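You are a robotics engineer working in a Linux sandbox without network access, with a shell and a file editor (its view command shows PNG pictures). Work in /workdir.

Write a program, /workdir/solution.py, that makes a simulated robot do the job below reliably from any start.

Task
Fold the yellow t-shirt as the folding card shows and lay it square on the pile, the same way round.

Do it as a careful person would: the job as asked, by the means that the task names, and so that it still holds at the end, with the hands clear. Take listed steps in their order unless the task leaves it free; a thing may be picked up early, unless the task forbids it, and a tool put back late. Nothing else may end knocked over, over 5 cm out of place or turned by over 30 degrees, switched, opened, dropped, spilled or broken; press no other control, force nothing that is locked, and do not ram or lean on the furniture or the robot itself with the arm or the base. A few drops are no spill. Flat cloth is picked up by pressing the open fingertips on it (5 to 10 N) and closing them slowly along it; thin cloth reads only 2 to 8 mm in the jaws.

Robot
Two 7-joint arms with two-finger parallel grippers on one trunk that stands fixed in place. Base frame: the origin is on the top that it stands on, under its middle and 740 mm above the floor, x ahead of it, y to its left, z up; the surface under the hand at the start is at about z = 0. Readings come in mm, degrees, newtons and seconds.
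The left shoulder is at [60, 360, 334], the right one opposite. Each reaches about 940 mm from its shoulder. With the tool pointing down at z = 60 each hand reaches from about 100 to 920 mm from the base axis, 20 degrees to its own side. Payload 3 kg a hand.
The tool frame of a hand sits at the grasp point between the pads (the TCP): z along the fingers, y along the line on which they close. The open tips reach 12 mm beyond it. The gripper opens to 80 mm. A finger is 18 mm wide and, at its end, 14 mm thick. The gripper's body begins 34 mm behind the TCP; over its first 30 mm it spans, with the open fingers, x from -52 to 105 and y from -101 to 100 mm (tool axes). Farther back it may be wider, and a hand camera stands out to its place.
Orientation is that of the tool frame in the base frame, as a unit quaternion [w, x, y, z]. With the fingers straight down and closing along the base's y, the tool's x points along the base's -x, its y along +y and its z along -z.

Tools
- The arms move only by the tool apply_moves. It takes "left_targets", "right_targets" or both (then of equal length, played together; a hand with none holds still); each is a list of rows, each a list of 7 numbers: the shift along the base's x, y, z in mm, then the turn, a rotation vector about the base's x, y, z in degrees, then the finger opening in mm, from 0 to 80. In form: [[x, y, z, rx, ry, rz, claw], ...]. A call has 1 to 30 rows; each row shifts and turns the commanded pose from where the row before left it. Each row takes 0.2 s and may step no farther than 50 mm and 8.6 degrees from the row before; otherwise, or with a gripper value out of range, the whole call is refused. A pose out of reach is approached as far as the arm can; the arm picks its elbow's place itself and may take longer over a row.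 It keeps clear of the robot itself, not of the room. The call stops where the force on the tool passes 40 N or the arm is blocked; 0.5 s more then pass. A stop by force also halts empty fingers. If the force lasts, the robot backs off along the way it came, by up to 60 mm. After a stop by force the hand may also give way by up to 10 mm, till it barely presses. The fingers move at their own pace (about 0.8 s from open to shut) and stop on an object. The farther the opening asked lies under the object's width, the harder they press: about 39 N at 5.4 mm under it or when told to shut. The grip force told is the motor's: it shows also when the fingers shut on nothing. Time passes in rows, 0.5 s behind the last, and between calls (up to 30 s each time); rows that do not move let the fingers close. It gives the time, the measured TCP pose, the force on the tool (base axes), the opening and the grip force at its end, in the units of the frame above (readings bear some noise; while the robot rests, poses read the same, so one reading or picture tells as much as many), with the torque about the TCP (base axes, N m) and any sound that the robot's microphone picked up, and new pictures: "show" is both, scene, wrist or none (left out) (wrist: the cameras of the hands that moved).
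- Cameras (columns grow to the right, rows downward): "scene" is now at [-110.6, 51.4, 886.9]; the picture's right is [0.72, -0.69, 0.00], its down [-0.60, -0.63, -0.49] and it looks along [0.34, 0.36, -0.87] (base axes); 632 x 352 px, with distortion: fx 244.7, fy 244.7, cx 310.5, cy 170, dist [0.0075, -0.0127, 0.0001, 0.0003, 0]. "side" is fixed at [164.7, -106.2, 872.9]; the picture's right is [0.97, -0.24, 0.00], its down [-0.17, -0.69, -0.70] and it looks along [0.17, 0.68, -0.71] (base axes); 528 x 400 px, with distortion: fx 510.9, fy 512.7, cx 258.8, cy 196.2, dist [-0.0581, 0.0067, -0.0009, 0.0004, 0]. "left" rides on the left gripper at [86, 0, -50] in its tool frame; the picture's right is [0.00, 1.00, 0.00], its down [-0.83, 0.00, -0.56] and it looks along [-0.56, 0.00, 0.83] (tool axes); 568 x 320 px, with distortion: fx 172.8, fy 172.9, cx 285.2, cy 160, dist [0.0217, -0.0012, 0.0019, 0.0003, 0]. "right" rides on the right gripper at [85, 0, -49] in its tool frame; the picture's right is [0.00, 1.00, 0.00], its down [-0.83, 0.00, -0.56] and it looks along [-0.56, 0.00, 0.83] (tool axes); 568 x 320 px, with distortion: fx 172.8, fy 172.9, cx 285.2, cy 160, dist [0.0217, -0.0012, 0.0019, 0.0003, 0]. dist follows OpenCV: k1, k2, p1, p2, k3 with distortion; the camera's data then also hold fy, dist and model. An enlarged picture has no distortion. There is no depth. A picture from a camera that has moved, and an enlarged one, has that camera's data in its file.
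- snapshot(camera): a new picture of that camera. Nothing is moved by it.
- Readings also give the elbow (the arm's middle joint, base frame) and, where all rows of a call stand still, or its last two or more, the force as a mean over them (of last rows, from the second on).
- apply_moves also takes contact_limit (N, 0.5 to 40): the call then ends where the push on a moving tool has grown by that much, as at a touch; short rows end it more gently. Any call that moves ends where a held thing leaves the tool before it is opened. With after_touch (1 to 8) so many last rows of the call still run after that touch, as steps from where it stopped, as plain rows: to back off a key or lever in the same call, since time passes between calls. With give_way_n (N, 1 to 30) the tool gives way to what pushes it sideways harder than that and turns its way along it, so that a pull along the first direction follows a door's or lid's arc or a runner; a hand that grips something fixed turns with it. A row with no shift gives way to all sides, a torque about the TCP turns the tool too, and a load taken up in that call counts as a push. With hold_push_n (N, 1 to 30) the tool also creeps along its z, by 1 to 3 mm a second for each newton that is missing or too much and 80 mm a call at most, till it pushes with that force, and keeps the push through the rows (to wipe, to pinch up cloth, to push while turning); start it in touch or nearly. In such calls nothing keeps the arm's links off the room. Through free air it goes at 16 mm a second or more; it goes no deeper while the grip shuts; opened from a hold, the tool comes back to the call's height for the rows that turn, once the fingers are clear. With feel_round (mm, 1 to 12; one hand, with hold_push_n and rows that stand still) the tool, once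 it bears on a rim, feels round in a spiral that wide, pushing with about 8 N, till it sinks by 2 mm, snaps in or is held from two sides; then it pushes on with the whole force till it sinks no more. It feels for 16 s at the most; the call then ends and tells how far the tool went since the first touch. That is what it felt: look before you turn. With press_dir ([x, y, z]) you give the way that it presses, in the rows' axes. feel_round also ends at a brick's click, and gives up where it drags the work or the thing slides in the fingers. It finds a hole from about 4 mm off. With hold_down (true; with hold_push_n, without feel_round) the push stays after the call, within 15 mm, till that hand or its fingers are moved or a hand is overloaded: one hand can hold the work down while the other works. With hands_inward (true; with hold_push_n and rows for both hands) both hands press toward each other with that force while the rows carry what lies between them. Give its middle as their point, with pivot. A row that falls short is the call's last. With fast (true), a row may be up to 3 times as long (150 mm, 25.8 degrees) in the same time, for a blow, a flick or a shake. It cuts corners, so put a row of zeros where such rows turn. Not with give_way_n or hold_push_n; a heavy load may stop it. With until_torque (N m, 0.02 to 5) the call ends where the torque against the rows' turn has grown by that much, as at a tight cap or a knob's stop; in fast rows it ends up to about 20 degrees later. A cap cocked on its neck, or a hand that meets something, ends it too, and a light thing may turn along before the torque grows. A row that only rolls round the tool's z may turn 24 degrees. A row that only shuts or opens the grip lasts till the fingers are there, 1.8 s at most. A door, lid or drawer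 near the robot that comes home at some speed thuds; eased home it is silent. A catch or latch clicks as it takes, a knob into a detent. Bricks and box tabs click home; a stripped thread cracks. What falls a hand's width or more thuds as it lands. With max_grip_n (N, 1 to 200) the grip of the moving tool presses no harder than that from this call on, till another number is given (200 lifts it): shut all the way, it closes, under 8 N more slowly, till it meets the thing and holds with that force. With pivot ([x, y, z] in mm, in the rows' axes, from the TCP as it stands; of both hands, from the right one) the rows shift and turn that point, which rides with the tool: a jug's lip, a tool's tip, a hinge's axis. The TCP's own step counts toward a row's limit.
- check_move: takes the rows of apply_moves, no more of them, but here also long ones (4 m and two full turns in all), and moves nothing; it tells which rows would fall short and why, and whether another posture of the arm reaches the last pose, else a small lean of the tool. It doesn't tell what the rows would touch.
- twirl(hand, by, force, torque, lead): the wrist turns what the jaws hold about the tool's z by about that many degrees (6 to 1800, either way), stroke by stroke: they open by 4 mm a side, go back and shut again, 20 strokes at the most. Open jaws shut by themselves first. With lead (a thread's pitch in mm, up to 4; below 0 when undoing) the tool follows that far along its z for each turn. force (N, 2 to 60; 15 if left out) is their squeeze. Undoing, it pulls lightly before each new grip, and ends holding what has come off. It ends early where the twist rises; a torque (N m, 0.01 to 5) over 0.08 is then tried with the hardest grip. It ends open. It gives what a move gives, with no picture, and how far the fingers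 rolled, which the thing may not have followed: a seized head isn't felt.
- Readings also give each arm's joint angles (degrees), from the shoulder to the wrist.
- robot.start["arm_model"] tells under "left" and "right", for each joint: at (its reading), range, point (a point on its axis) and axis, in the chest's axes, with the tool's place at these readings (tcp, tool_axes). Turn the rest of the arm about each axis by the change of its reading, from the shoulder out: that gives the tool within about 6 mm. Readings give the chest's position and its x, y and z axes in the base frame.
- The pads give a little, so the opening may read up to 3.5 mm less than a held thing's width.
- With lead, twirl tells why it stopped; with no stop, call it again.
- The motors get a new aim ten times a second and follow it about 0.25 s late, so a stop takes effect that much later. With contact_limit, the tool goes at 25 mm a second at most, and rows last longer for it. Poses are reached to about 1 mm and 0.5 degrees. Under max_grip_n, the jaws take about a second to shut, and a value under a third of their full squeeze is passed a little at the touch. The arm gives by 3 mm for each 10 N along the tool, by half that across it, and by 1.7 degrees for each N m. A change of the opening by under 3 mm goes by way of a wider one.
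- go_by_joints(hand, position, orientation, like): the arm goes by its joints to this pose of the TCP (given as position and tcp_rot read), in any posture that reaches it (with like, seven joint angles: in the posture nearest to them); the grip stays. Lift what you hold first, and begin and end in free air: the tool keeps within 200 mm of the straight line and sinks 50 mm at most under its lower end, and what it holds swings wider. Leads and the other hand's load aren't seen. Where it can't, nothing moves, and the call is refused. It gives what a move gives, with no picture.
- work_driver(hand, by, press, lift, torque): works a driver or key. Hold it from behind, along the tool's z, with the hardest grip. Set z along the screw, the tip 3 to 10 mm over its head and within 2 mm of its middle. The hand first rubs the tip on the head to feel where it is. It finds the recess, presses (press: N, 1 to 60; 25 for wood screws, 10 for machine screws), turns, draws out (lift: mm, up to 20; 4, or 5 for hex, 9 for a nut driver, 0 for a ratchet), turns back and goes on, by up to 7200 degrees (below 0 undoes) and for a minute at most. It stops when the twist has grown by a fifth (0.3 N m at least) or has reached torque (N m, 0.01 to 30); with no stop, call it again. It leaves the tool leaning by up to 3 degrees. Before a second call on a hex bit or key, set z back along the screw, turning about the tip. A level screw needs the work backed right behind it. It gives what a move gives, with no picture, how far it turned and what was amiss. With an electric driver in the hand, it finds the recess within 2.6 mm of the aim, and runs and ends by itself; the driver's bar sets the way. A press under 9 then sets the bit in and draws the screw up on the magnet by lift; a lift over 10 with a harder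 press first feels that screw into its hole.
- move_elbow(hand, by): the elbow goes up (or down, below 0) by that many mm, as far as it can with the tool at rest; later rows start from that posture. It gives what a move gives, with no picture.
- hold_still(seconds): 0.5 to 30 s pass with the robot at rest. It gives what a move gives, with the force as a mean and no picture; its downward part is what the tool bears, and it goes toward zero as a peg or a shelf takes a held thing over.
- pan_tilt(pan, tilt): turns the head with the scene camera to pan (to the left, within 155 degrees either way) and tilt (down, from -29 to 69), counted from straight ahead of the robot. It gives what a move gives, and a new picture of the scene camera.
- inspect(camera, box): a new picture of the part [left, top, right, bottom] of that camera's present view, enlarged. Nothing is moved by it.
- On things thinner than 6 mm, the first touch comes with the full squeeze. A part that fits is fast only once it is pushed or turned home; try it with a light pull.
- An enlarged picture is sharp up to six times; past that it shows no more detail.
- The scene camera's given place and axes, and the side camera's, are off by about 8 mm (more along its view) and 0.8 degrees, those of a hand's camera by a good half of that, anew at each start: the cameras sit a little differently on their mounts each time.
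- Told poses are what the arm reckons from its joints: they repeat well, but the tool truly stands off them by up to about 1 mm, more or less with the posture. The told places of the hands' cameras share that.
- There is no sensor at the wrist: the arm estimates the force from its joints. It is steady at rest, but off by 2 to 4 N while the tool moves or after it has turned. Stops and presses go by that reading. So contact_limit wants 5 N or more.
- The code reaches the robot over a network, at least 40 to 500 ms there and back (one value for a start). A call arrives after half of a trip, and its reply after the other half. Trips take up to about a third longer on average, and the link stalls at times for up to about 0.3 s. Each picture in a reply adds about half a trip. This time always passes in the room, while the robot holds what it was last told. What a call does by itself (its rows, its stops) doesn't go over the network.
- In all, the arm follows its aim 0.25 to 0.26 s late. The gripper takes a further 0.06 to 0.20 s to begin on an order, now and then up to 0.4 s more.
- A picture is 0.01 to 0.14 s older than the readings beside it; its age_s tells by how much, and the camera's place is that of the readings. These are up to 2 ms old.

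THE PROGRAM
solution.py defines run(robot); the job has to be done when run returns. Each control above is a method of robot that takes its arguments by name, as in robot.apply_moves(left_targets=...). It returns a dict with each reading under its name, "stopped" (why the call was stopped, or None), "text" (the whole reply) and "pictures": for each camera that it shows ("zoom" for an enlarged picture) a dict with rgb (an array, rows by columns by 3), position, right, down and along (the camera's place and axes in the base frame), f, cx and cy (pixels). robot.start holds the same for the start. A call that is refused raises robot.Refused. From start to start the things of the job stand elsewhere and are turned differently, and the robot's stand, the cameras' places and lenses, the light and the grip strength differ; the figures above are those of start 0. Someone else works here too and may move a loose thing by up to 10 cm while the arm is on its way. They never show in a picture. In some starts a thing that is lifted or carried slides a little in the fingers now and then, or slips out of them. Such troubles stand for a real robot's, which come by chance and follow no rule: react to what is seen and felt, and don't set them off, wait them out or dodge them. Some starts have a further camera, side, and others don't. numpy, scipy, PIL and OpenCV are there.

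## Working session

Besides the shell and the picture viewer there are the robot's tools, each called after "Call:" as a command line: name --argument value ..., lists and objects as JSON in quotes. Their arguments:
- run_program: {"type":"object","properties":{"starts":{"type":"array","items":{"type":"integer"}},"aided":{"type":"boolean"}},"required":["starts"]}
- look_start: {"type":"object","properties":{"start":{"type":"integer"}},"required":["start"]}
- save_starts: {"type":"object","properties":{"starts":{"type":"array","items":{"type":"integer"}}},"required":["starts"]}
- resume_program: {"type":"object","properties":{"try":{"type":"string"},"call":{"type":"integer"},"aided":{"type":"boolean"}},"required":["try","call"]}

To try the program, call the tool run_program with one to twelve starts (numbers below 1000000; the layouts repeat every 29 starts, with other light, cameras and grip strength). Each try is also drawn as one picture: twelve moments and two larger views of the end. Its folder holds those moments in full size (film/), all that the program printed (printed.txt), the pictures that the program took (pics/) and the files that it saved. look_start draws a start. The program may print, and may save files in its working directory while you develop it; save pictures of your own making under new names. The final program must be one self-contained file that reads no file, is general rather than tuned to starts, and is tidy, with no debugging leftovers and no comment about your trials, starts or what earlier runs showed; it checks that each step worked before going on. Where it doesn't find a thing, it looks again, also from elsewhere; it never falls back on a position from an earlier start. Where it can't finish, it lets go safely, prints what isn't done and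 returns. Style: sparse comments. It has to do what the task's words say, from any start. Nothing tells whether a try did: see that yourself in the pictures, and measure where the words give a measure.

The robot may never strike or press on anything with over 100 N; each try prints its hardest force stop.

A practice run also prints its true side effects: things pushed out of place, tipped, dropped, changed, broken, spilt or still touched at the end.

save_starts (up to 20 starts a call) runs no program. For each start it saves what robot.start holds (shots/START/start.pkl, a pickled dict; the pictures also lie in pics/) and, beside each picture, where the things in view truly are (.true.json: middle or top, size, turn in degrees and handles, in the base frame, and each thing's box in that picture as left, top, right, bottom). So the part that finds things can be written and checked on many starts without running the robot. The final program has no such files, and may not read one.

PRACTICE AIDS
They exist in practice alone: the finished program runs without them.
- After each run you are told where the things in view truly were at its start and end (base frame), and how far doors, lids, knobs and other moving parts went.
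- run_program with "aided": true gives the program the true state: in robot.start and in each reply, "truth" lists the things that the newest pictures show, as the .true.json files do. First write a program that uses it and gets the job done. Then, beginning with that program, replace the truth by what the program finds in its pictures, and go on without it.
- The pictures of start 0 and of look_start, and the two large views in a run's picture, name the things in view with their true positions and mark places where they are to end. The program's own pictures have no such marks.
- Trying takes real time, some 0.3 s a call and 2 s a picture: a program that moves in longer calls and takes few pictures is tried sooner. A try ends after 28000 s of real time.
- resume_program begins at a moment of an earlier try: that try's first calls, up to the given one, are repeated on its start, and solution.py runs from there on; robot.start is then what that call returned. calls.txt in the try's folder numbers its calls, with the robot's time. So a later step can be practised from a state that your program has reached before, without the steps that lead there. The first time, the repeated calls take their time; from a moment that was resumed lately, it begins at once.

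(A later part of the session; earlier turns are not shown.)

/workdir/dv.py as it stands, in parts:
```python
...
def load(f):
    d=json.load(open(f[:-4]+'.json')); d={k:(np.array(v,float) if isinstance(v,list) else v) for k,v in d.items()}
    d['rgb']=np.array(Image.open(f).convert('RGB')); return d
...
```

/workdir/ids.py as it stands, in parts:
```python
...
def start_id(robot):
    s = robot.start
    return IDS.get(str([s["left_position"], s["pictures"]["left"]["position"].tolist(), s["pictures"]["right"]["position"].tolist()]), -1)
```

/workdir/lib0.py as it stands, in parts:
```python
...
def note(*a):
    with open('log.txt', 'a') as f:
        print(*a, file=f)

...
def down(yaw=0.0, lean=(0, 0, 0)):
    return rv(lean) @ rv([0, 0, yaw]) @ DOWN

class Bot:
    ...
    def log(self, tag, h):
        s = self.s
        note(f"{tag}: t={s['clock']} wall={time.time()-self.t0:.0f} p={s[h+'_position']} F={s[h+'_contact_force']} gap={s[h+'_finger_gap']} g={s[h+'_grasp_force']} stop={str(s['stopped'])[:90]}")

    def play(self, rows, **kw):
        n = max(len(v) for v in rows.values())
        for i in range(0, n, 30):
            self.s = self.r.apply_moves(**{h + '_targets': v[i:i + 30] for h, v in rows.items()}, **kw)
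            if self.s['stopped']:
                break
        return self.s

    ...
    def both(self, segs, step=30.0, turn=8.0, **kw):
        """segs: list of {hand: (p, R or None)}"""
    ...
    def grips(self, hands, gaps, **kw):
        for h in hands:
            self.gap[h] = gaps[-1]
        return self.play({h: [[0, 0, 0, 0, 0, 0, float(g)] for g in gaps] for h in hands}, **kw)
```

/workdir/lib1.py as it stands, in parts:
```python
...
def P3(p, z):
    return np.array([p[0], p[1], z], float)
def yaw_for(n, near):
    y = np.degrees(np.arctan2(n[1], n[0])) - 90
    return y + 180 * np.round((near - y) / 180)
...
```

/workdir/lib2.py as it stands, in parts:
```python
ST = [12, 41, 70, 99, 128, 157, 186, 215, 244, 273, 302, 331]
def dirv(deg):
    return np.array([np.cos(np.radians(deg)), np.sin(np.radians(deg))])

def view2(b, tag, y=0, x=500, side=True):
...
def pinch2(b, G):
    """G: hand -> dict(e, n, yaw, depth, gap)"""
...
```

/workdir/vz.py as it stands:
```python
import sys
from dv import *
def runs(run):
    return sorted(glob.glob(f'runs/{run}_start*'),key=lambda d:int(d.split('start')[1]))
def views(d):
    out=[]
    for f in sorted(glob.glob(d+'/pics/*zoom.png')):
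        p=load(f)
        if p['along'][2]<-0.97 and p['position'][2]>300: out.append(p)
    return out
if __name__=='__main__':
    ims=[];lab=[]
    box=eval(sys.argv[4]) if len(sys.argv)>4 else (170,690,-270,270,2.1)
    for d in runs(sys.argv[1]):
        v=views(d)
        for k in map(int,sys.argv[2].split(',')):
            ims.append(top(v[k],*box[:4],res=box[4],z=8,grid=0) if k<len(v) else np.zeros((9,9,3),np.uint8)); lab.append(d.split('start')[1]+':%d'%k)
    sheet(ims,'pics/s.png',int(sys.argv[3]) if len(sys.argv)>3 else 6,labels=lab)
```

```bash
cd /workdir; for s in 12 41 70 99 128 157 186 215 244 273 302 331; do echo "== $s"; cut -c1-200 runs/013_start$s/log.txt | grep -v own_c; cat runs/013_start$s/printed.txt | tail -2 | cut -c1-300; done; python3 vz.py 013 0,1; cat runs/013_start12/calls.txt | cut -c1-150
```

```text
== 12
left ('tip', 30, 24, 0, 'plain')
  shut [(3.0, 43.7, 14.9), (2.5, 6.2, 14.4)] None
right ('tip', 30, 28, 20, 'plain')
  shut [(0.0, 31.0, 141.5), (0.0, 33.8, 126.1)] None
PARK: t=41.7 wall=114 p=[471.4, 169.3, 317.6] F=[0.2, 0.2, -1.9] gap=80.0 g=0.0 stop=stopped in row 9 (left hand): the arm was blocked (forearm on something outside); the comm
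== 41
left ('tip', 30, 28, 20, 'wide')
  shut [(3.8, 11.6, 14.9), (0.0, 24.2, 14.7)] None
right ('tip', 30, 24, 0, 'wipe')
  shut [(0.0, 23.9, 140.6), (0.0, 23.3, 131.9)] None
== 70
left ('tip', 30, 28, 20, 'fwd')
  shut [(3.5, 29.9, 14.6), (2.2, 4.7, 14.4)] None
right ('tip', 30, 28, 20, 'up')
  shut [(0.0, 22.2, 130.3), (0.0, 21.8, 88.2)] None
PARK: t=45.7 wall=124 p=[474.4, 203.0, 306.5] F=[0.0, 1.0, -0.5] gap=14.0 g=0.0 stop=stopped in row 9 (left hand): the arm was blocked (forearm on something outside); the comm
== 99
left ('tip', 30, 50, 35, 'plain')
  shut [(0.3, 0.3, 14.9), (3.2, 4.5, 14.7)] None
right ('tip', 30, 50, 35, 'fwd')
  shut [(0.0, 24.9, 200.8), (0.0, 25.2, 164.7)] None
folded: t=33.3 wall=110 p=[189.5, -155.2, 180.8] F=[0.9, 1.2, -1.8] gap=0.0 g=25.3 stop=stopped in row 3 (right hand): the arm was blocked; the commanded pose is now the measured
folded: t=33.3 wall=110 p=[565.8, -208.1, 147.2] F=[0.2, 1.2, 0.9] gap=0.0 g=25.0 stop=stopped in row 3 (right hand): the arm was blocked; the commanded pose is now the measured
== 128
left ('tip', 36, 28, 20, 'wide')
  shut [(3.6, 29.5, 14.5), (3.4, 29.6, 14.9)] None
right ('tip', 25, 28, 20, 'wide')
  shut [(0.0, 23.5, 136.5), (0.0, 23.5, 85.9)] None
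PARK: t=47.9 wall=130 p=[475.4, 190.3, 302.3] F=[-0.9, 2.2, 1.5] gap=80.0 g=0.0 stop=stopped in row 9 (left hand): the arm was blocked (forearm on something outside); the comm
== 157
left ('cuff', 26, 28, 20, 'wide')
  shut [(3.8, 21.0, 14.8), (4.3, 21.1, 14.2)] None
right ('cuff', 26, 50, 35, 'fwd')
  shut [(0.0, 15.1, 136.0), (0.0, 16.4, 84.6)] None
PARK: t=41.4 wall=125 p=[484.7, 185.9, 288.1] F=[0.7, -0.2, 0.1] gap=79.9 g=0.1 stop=stopped in row 8 (left hand): the arm was blocked (forearm on something outside); the comm
== 186
left ('top', 26, 28, 20, 'wide')
  shut [(0.0, 0.6, 15.0), (3.2, 41.2, 14.3)] None
right ('top', 26, 50, 35, 'fwd')
  shut [(0.0, 32.0, 201.9), (0.0, 29.9, 173.4)] None
folded: t=35.1 wall=113 p=[186.8, -154.7, 179.3] F=[1.6, -0.5, 0.0] gap=0.0 g=31.6 stop=stopped in row 3 (right hand): the arm was blocked; the commanded pose is now the measured
folded: t=35.1 wall=113 p=[553.8, -209.8, 153.2] F=[-0.3, 0.9, 2.6] gap=0.0 g=30.1 stop=stopped in row 3 (right hand): the arm was blocked; the commanded pose is now the measured
== 215
left ('along', 26, 40, 55, 'plain')
  shut [(3.2, 34.3, 14.7), (2.8, 34.1, 14.6)] None
right ('along', 26, 40, 55, 'up')
  shut [(0.0, 26.6, 128.8), (0.0, 24.2, 89.7)] None
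== 244
left ('along', 26, 28, 30, 'plain')
  shut [(0.0, 0.7, 14.9), (3.1, 32.9, 14.5)] None
right ('low', 28, 28, 20, 'wide')
  shut [(0.0, 23.5, 134.2), (0.0, 24.0, 92.9)] None
== 273
left ('tip', 30, 70, 50, 'fwd')
  shut [(3.4, 29.7, 14.9), (4.4, 6.3, 14.2)] None
right ('tip', 30, 70, 50, 'plain')
  shut [(0.0, 20.1, 203.7), (0.0, 22.5, 166.9)] None
== 302
left ('cuff', 26, 24, 0, 'wipe')
  shut [(2.6, 9.3, 15.4), (4.4, 20.4, 15.2)] None
right ('tip', 36, 50, 35, 'fwd')
  shut [(0.0, 16.3, 129.7), (0.0, 16.6, 86.1)] None
PARK: t=46.7 wall=142 p=[499.8, 123.3, 247.3] F=[5.0, 0.6, 0.1] gap=79.9 g=0.0 stop=stopped in row 6 (left hand): the arm was blocked (forearm on something outside); the comm
== 331
left ('tip', 25, 50, 35, 'fwd')
  shut [(3.7, 21.1, 14.6), (0.0, 1.1, 14.6)] None
right ('cuffmid', 26, 28, 20, 'wide')
  shut [(0.0, 15.6, 200.1), (0.0, 15.6, 168.8)] None
folded: t=36.1 wall=112 p=[189.4, -153.4, 179.2] F=[1.1, 0.5, 0.3] gap=0.0 g=15.8 stop=stopped in row 3 (right hand): the arm was blocked; the commanded pose is now the measured
folded: t=36.1 wall=112 p=[533.4, -195.1, 147.0] F=[-0.6, 0.1, -1.8] gap=0.0 g=15.7 stop=stopped in row 3 (right hand): the arm was blocked; the commanded pose is now the measured
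1 4.3 s apply_moves
2 5.5 s apply_moves
3 7.0 s apply_moves
4 12.0 s apply_moves
5 13.5 s apply_moves
6 14.7 s apply_moves
7 18.2 s apply_moves
8 20.9 s apply_moves
9 20.9 s inspect
10 23.7 s apply_moves
11 28.4 s apply_moves
12 29.6 s apply_moves
13 31.1 s apply_moves
14 35.7 s apply_moves
15 37.5 s apply_moves
16 38.6 s apply_moves
17 41.7 s apply_moves
18 43.6 s apply_moves
19 43.6 s inspect
20 47.3 s apply_moves
```

View /workdir/pics/s.png

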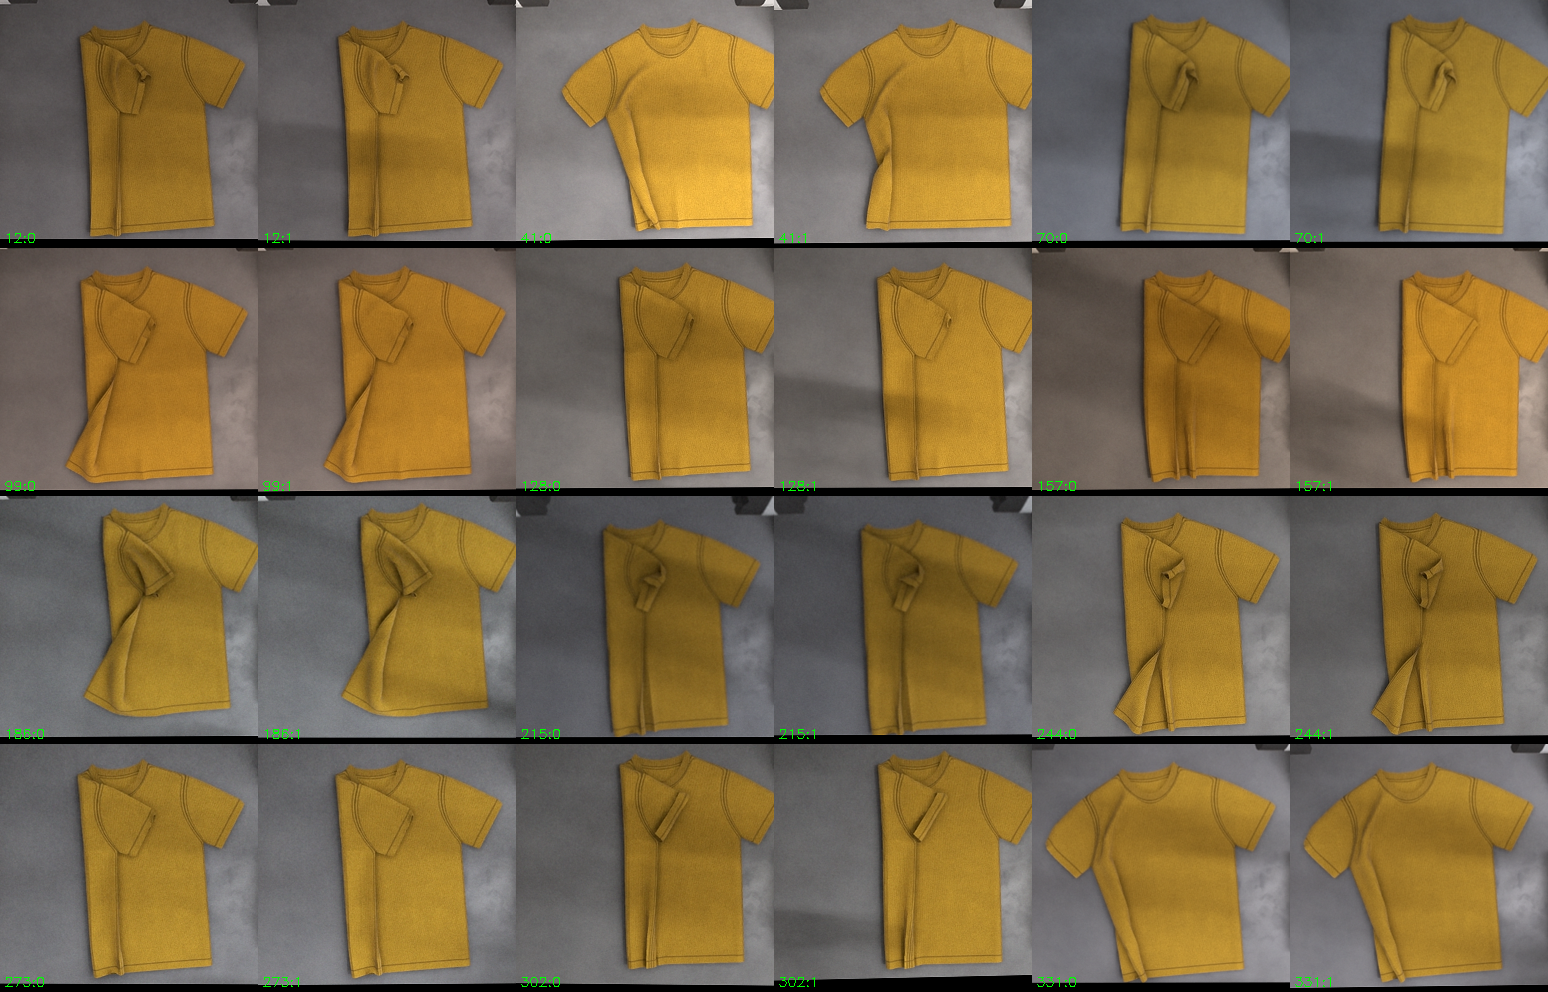

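View /workdir/runs/013_start12/film.png

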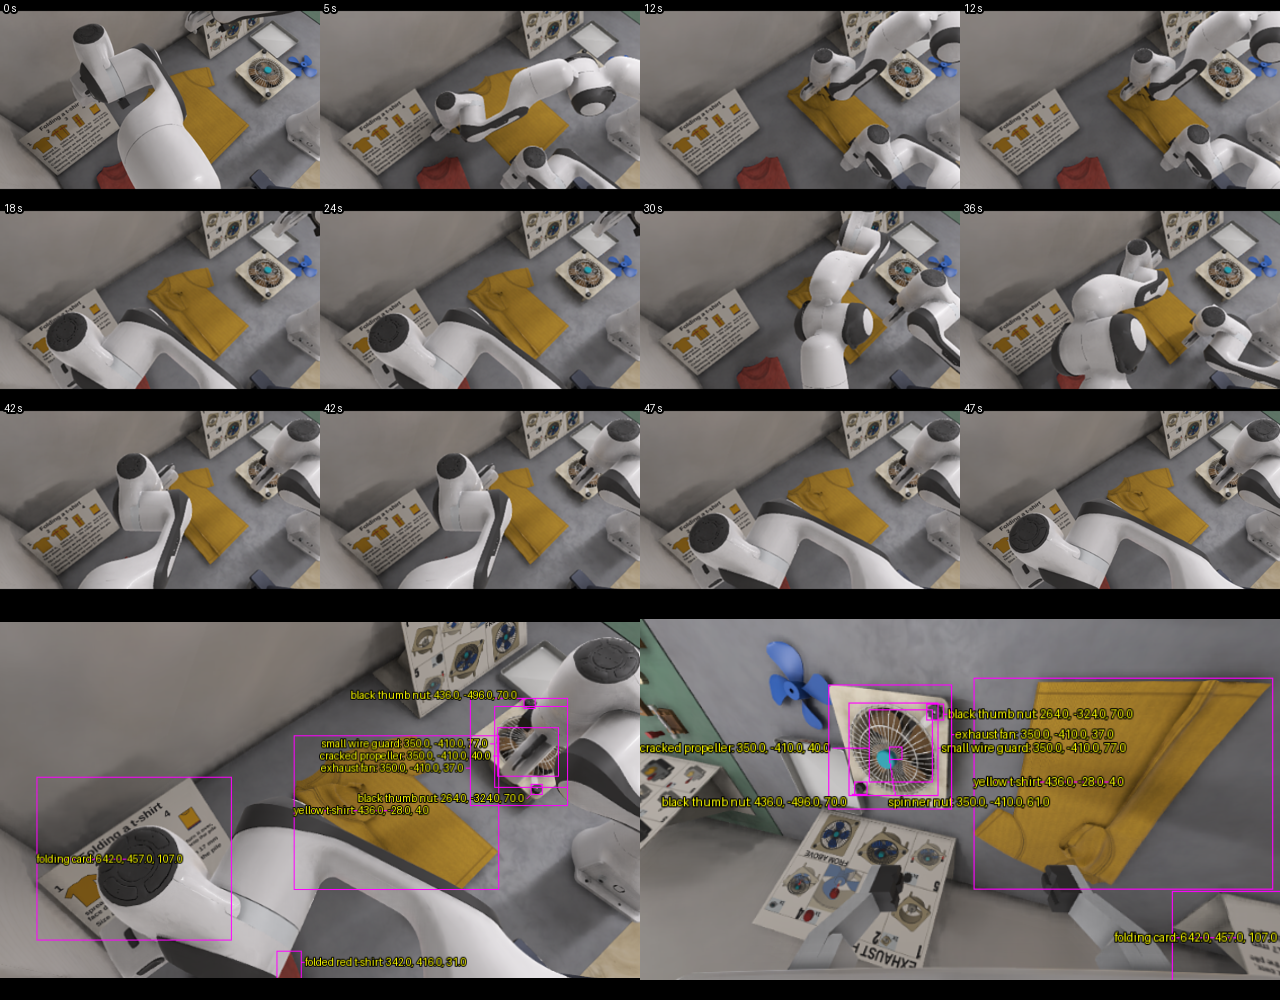

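```bash
cd /workdir; python3 - <<'E'
import pickle,numpy as np
np.set_printoptions(precision=2,suppress=True,linewidth=200)
s=pickle.load(open('shots/12/start.pkl','rb'))
print(s.keys())
for h in ('left','right'):
    m=s['arm_model'][h]
    print(h,{k:v for k,v in m.items() if k!='joints'} if isinstance(m,dict) else m)
    if isinstance(m,dict) and 'joints' in m:
        for j in m['joints']: print(j)
print(s['text'][:1500])
E
```

```text
dict_keys(['stopped', 'text', 'clock', 'left_position', 'left_tcp_rot', 'left_contact_force', 'left_wrist_torque', 'left_finger_gap', 'left_grasp_force', 'left_joint angles', 'left_elbow', 'right_position', 'right_tcp_rot', 'right_contact_force', 'right_wrist_torque', 'right_finger_gap', 'right_grasp_force', 'right_joint angles', 'right_elbow', 'chest position', 'chest axes', 'pictures', 'arm_model'])
left {'at': [4.82, -5.41, 4.16, 123.46, 0.44, 61.94, 8.75], 'range': [[-164.0, 164.0], [-99.0, 99.0], [-164.0, 164.0], [6.0, 174.0], [-164.0, 164.0], [-33.0, 179.0], [-209.0, 119.0]], 'point': [[60.0, 360.0, 0.0], [60.0, 360.0, 0.0], [30.3, 362.5, 314.6], [111.5, 349.7, 322.4], [484.6, 291.6, 214.5], [484.6, 291.6, 214.5], [571.6, 278.2, 107.5]], 'axis': [[0.0, 0.0, -1.0], [0.0841, 0.9965, 0.0], [0.0939, -0.0079, -0.9956], [0.1557, 0.9878, 0.0068], [-0.8722, 0.1343, 0.4704], [0.1522, 0.9884, 0.0], [0.0, 0.0, 1.0]], 'slides': [False, False, False, False, False, False, False], 'tcp': [571.6, 278.2, 7.5], 'tool_axes': [[-1.0, 0.0001, 0.0], [0.0001, 1.0, 0.0], [0.0, 0.0, -1.0]]}
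right {'at': [9.58, 8.72, 6.13, 114.19, -1.13, 57.14, 16.21], 'range': [[-164.0, 164.0], [-99.0, 99.0], [-164.0, 164.0], [6.0, 174.0], [-164.0, 164.0], [-33.0, 179.0], [-209.0, 119.0]], 'point': [[60.0, -360.0, 0.0], [60.0, -360.0, 0.0], [107.2, -352.0, 312.4], [185.7, -329.8, 300.0], [538.8, -228.6, 160.9], [538.8, -228.6, 160.9], [623.3, -204.1, 53.9]], 'axis': [[0.0, 0.0, 1.0], [-0.1664, 0.9861, 0.0], [0.1494, 0.0252, 0.9885], [-0.2696, 0.9628, 0.0162], [0.8065, 0.2349, -0.5425], [-0.2799, 0.96, -0.0003], [0.0001, -0.0003, -1.0]], 'slides': [False, False, False, False, False, False, False], 'tcp': [623.3, -204.1, -46.1], 'tool_axes': [[-1.0, -0.0007, -0.0001], [-0.0007, 1.0, -0.0003], [0.0001, -0.0003, -1.0]]}
clock: 0.0
left_position: [571.6, 278.2, 341.5]
left_tcp_rot: [0.0, 0.0, 1.0, 0.0]
left_contact_force: [0.0, 0.0, 0.0]
left_wrist_torque: [0.0, 0.0, 0.0]
left_finger_gap: 80.0
left_grasp_force: 0.0
left_joint angles: [4.8, -5.4, 4.2, 123.5, 0.4, 61.9, 8.7]
left_elbow: [111.1, 350.0, 655.9]
right_position: [623.3, -204.1, 287.9]
right_tcp_rot: [0.0, 0.0, 1.0, 0.0]
right_contact_force: [0.0, 0.0, 0.0]
right_wrist_torque: [0.0, 0.0, 0.0]
right_finger_gap: 80.0
right_grasp_force: 0.1
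right_joint angles: [9.6, 8.7, 6.1, 114.2, -1.1, 57.1, 16.2]
right_elbow: [185.9, -329.9, 633.8]
chest position: [-0.1, 0.0, 333.9]
chest axes: [[1.0, 0.0, 0.0], [0.0, 1.0, 0.0], [0.0, 0.0, 1.0]]
```

```bash
cd /workdir; python3 - <<'E'
s=open('lib0.py').read()
s=s.replace("""            if self.s['stopped']:
                break
        return self.s""","""            if self.s['stopped'] or 'short' in self.s['text']:
                note('   !!', self.s['clock'], [l[:260] for l in self.s['text'].split('\\n') if 'short' in l or 'stopped' in l])
                break
        return self.s""")
open('lib0.py','w').write(s)
E
cat > e8.py <<'E'

O = np.array([205., -16]); U = dirv(4.1); V0 = dirv(94.1)
def W(u, v): return O + u * U + v * V0
def N(a): return np.cos(np.radians(a)) * U + np.sin(np.radians(a)) * V0

def firm(b, G):
    for k in range(3):
        A = pinch2(b, G)
        if all(b.s[h + '_finger_gap'] > 1.2 for h in G): return A
        b.grips(list(G), [36, 36])
        b.both([{h: (P3(A[h], 80), None) for h in G}])
        for h in G: G[h]['depth'] += 4; G[h]['gap'] += 4
    return A

def hemflip(b, mode, path, lean):
    G = {}
    for h in H:
        if mode == 'hem': G[h] = dict(e=W(0, 150 * S[h]), n=-U, yaw=yaw_for(U, -90 * S[h]), depth=30, gap=34)
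        else: G[h] = dict(e=W(16, 166 * S[h]), n=V0 * S[h], yaw=yaw_for(V0, 0), depth=30, gap=34)
    A = firm(b, G)
    half = np.linalg.norm(A['left'] - A['right']) / 2 - 1
    P = lambda x, z, l=0: {h: ([x, S[h] * half, z], down(-90 * S[h] if mode == 'hem' else 0, [0, l, 0])) for h in H}
    pts = {'hang': [P(240, 60), P(300, 250), P(300, 450), P(200, 455), P(210, 410), P(360, 290, lean / 2), P(520, 150, lean), P(620, 60, lean)],
           'touch': [P(240, 60), P(200, 200), P(190, 380), P(200, 400), P(360, 290, lean / 2), P(520, 150, lean), P(620, 60, lean)],
           'peel': [P(240, 60), P(200, 250), P(200, 300), P(400, 300, lean / 2), P(560, 200, lean), P(620, 60, lean)]}[path]
    b.both(pts[:4], step=35)
    b.r.snapshot(camera='scene')
    b.both(pts[4:], step=25)
    b.grips(H, [60, 60])

def sideflip(b, tilt, fold):
    G = {'left': dict(e=W(16, 166), n=V0, yaw=yaw_for(V0, 0), depth=30, gap=34), 'right': dict(e=W(346, 252), n=V0, yaw=yaw_for(V0, 0), depth=36, gap=40)}
    A = firm(b, G)
    v = {h: (A[h] - O) @ V0 for h in H}; u = {h: (A[h] - O) @ U for h in H}
    def P(y, z, l, t=0):
        d = v['right'] - v['left']; L = np.hypot(d, u['right'] - u['left']) - 2
        dz = min(d * (1 - t), z - 20)
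        dx = np.sqrt(L ** 2 - dz ** 2)
        return {'left': ([200, y, z - dz], down(0, [l, 0, 0])), 'right': ([200 + dx, y, z], down(0, [l, 0, 0]))}
    b.both([P(150, 110, 0), P(100, 300, 10, tilt), P(150, 500, 25, tilt), P(215, 500, 30, tilt)], step=35)
    b.r.snapshot(camera='scene')
    b.both([P(210, 455, 30, tilt), P(60, 330, 25, tilt), P(-120, 170, 10, tilt)], step=25)
    d = v['right'] - v['left']; du = u['right'] - u['left']
    Q = lambda yl, zl, yr, zr, l: {'left': ([200, yl, zl], down(0, [l / 2, 0, 0])), 'right': ([200 + du, yr, zr], down(0, [l, 0, 0]))}
    if fold:
        b.both([Q(-120, 70, -120, 150, 0), Q(-90, 50, -50, 90, 0), Q(-70, 26, 10, 30, 0)], step=25)
    else:
        b.both([Q(-150, 36, -150 - d, 55, 35)], step=25)
    b.grips(H, [60, 60])

def topflip(b, v, yaw, slack):
    ut = np.interp(v, [66, 140, 252], [440, 411, 346])
    G = {h: dict(e=W(ut, v * S[h]), n=N(30 * S[h]), yaw=yaw_for(N(30 * S[h]), -60 * S[h]), depth=28, gap=32) for h in H}
    A = firm(b, G)
    half = np.linalg.norm(A['left'] - A['right']) / 2; d = ut - 376
    P = lambda x, z, sl, y, l=0: {h: ([x, S[h] * (half - sl / 2), z], down(-y * S[h], [0, -l, 0])) for h in H}
    b.both([P(565, 45, 10, 60), P(560, 100, slack, 60), P(580, 250, slack, yaw), P(640, 410 + d, slack, yaw), P(665, 410 + d, slack, yaw)], step=30)
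    b.r.snapshot(camera='scene')
    b.both([P(660, 375 + d, slack / 2, yaw), P(560, 280, 6, 120), P(420, 160, 3, 120, 15), P(340, 100, 2, 120, 35), P(290 - d, 65, 2, 120, 45)], step=25)
    b.grips(H, [60, 60])

def run(robot):
    b = Bot(robot)
    i = ST.index(start_id(robot))
    f, a = [(hemflip, ('hem', 'hang', 20)), (hemflip, ('hem', 'touch', 20)), (hemflip, ('side', 'peel', 20)), (hemflip, ('side', 'hang', 20)),
            (sideflip, (0, 0)), (sideflip, (1, 0)), (sideflip, (.5, 1)),
            (topflip, (175, 120, 4)), (topflip, (175, 120, 120)), (topflip, (175, 60, 120)), (topflip, (200, 130, 160)), (topflip, (155, 120, 30))][i]
    note(f.__name__, a)
    f(b, *a)
    view2(b, 'flipped')
E
cat lib0.py ids.py lib1.py lib2.py e8.py > solution.py; python3 -c "import solution"; cat > lg.sh <<'E'
for d in $(ls -d runs/$1_start* | sort -t t -k3 -n); do echo "== ${d#*start}"; cut -c1-${2:-260} $d/log.txt; tail -n 3 $d/printed.txt | cut -c1-300; done
E
```

```text
(no output)
```

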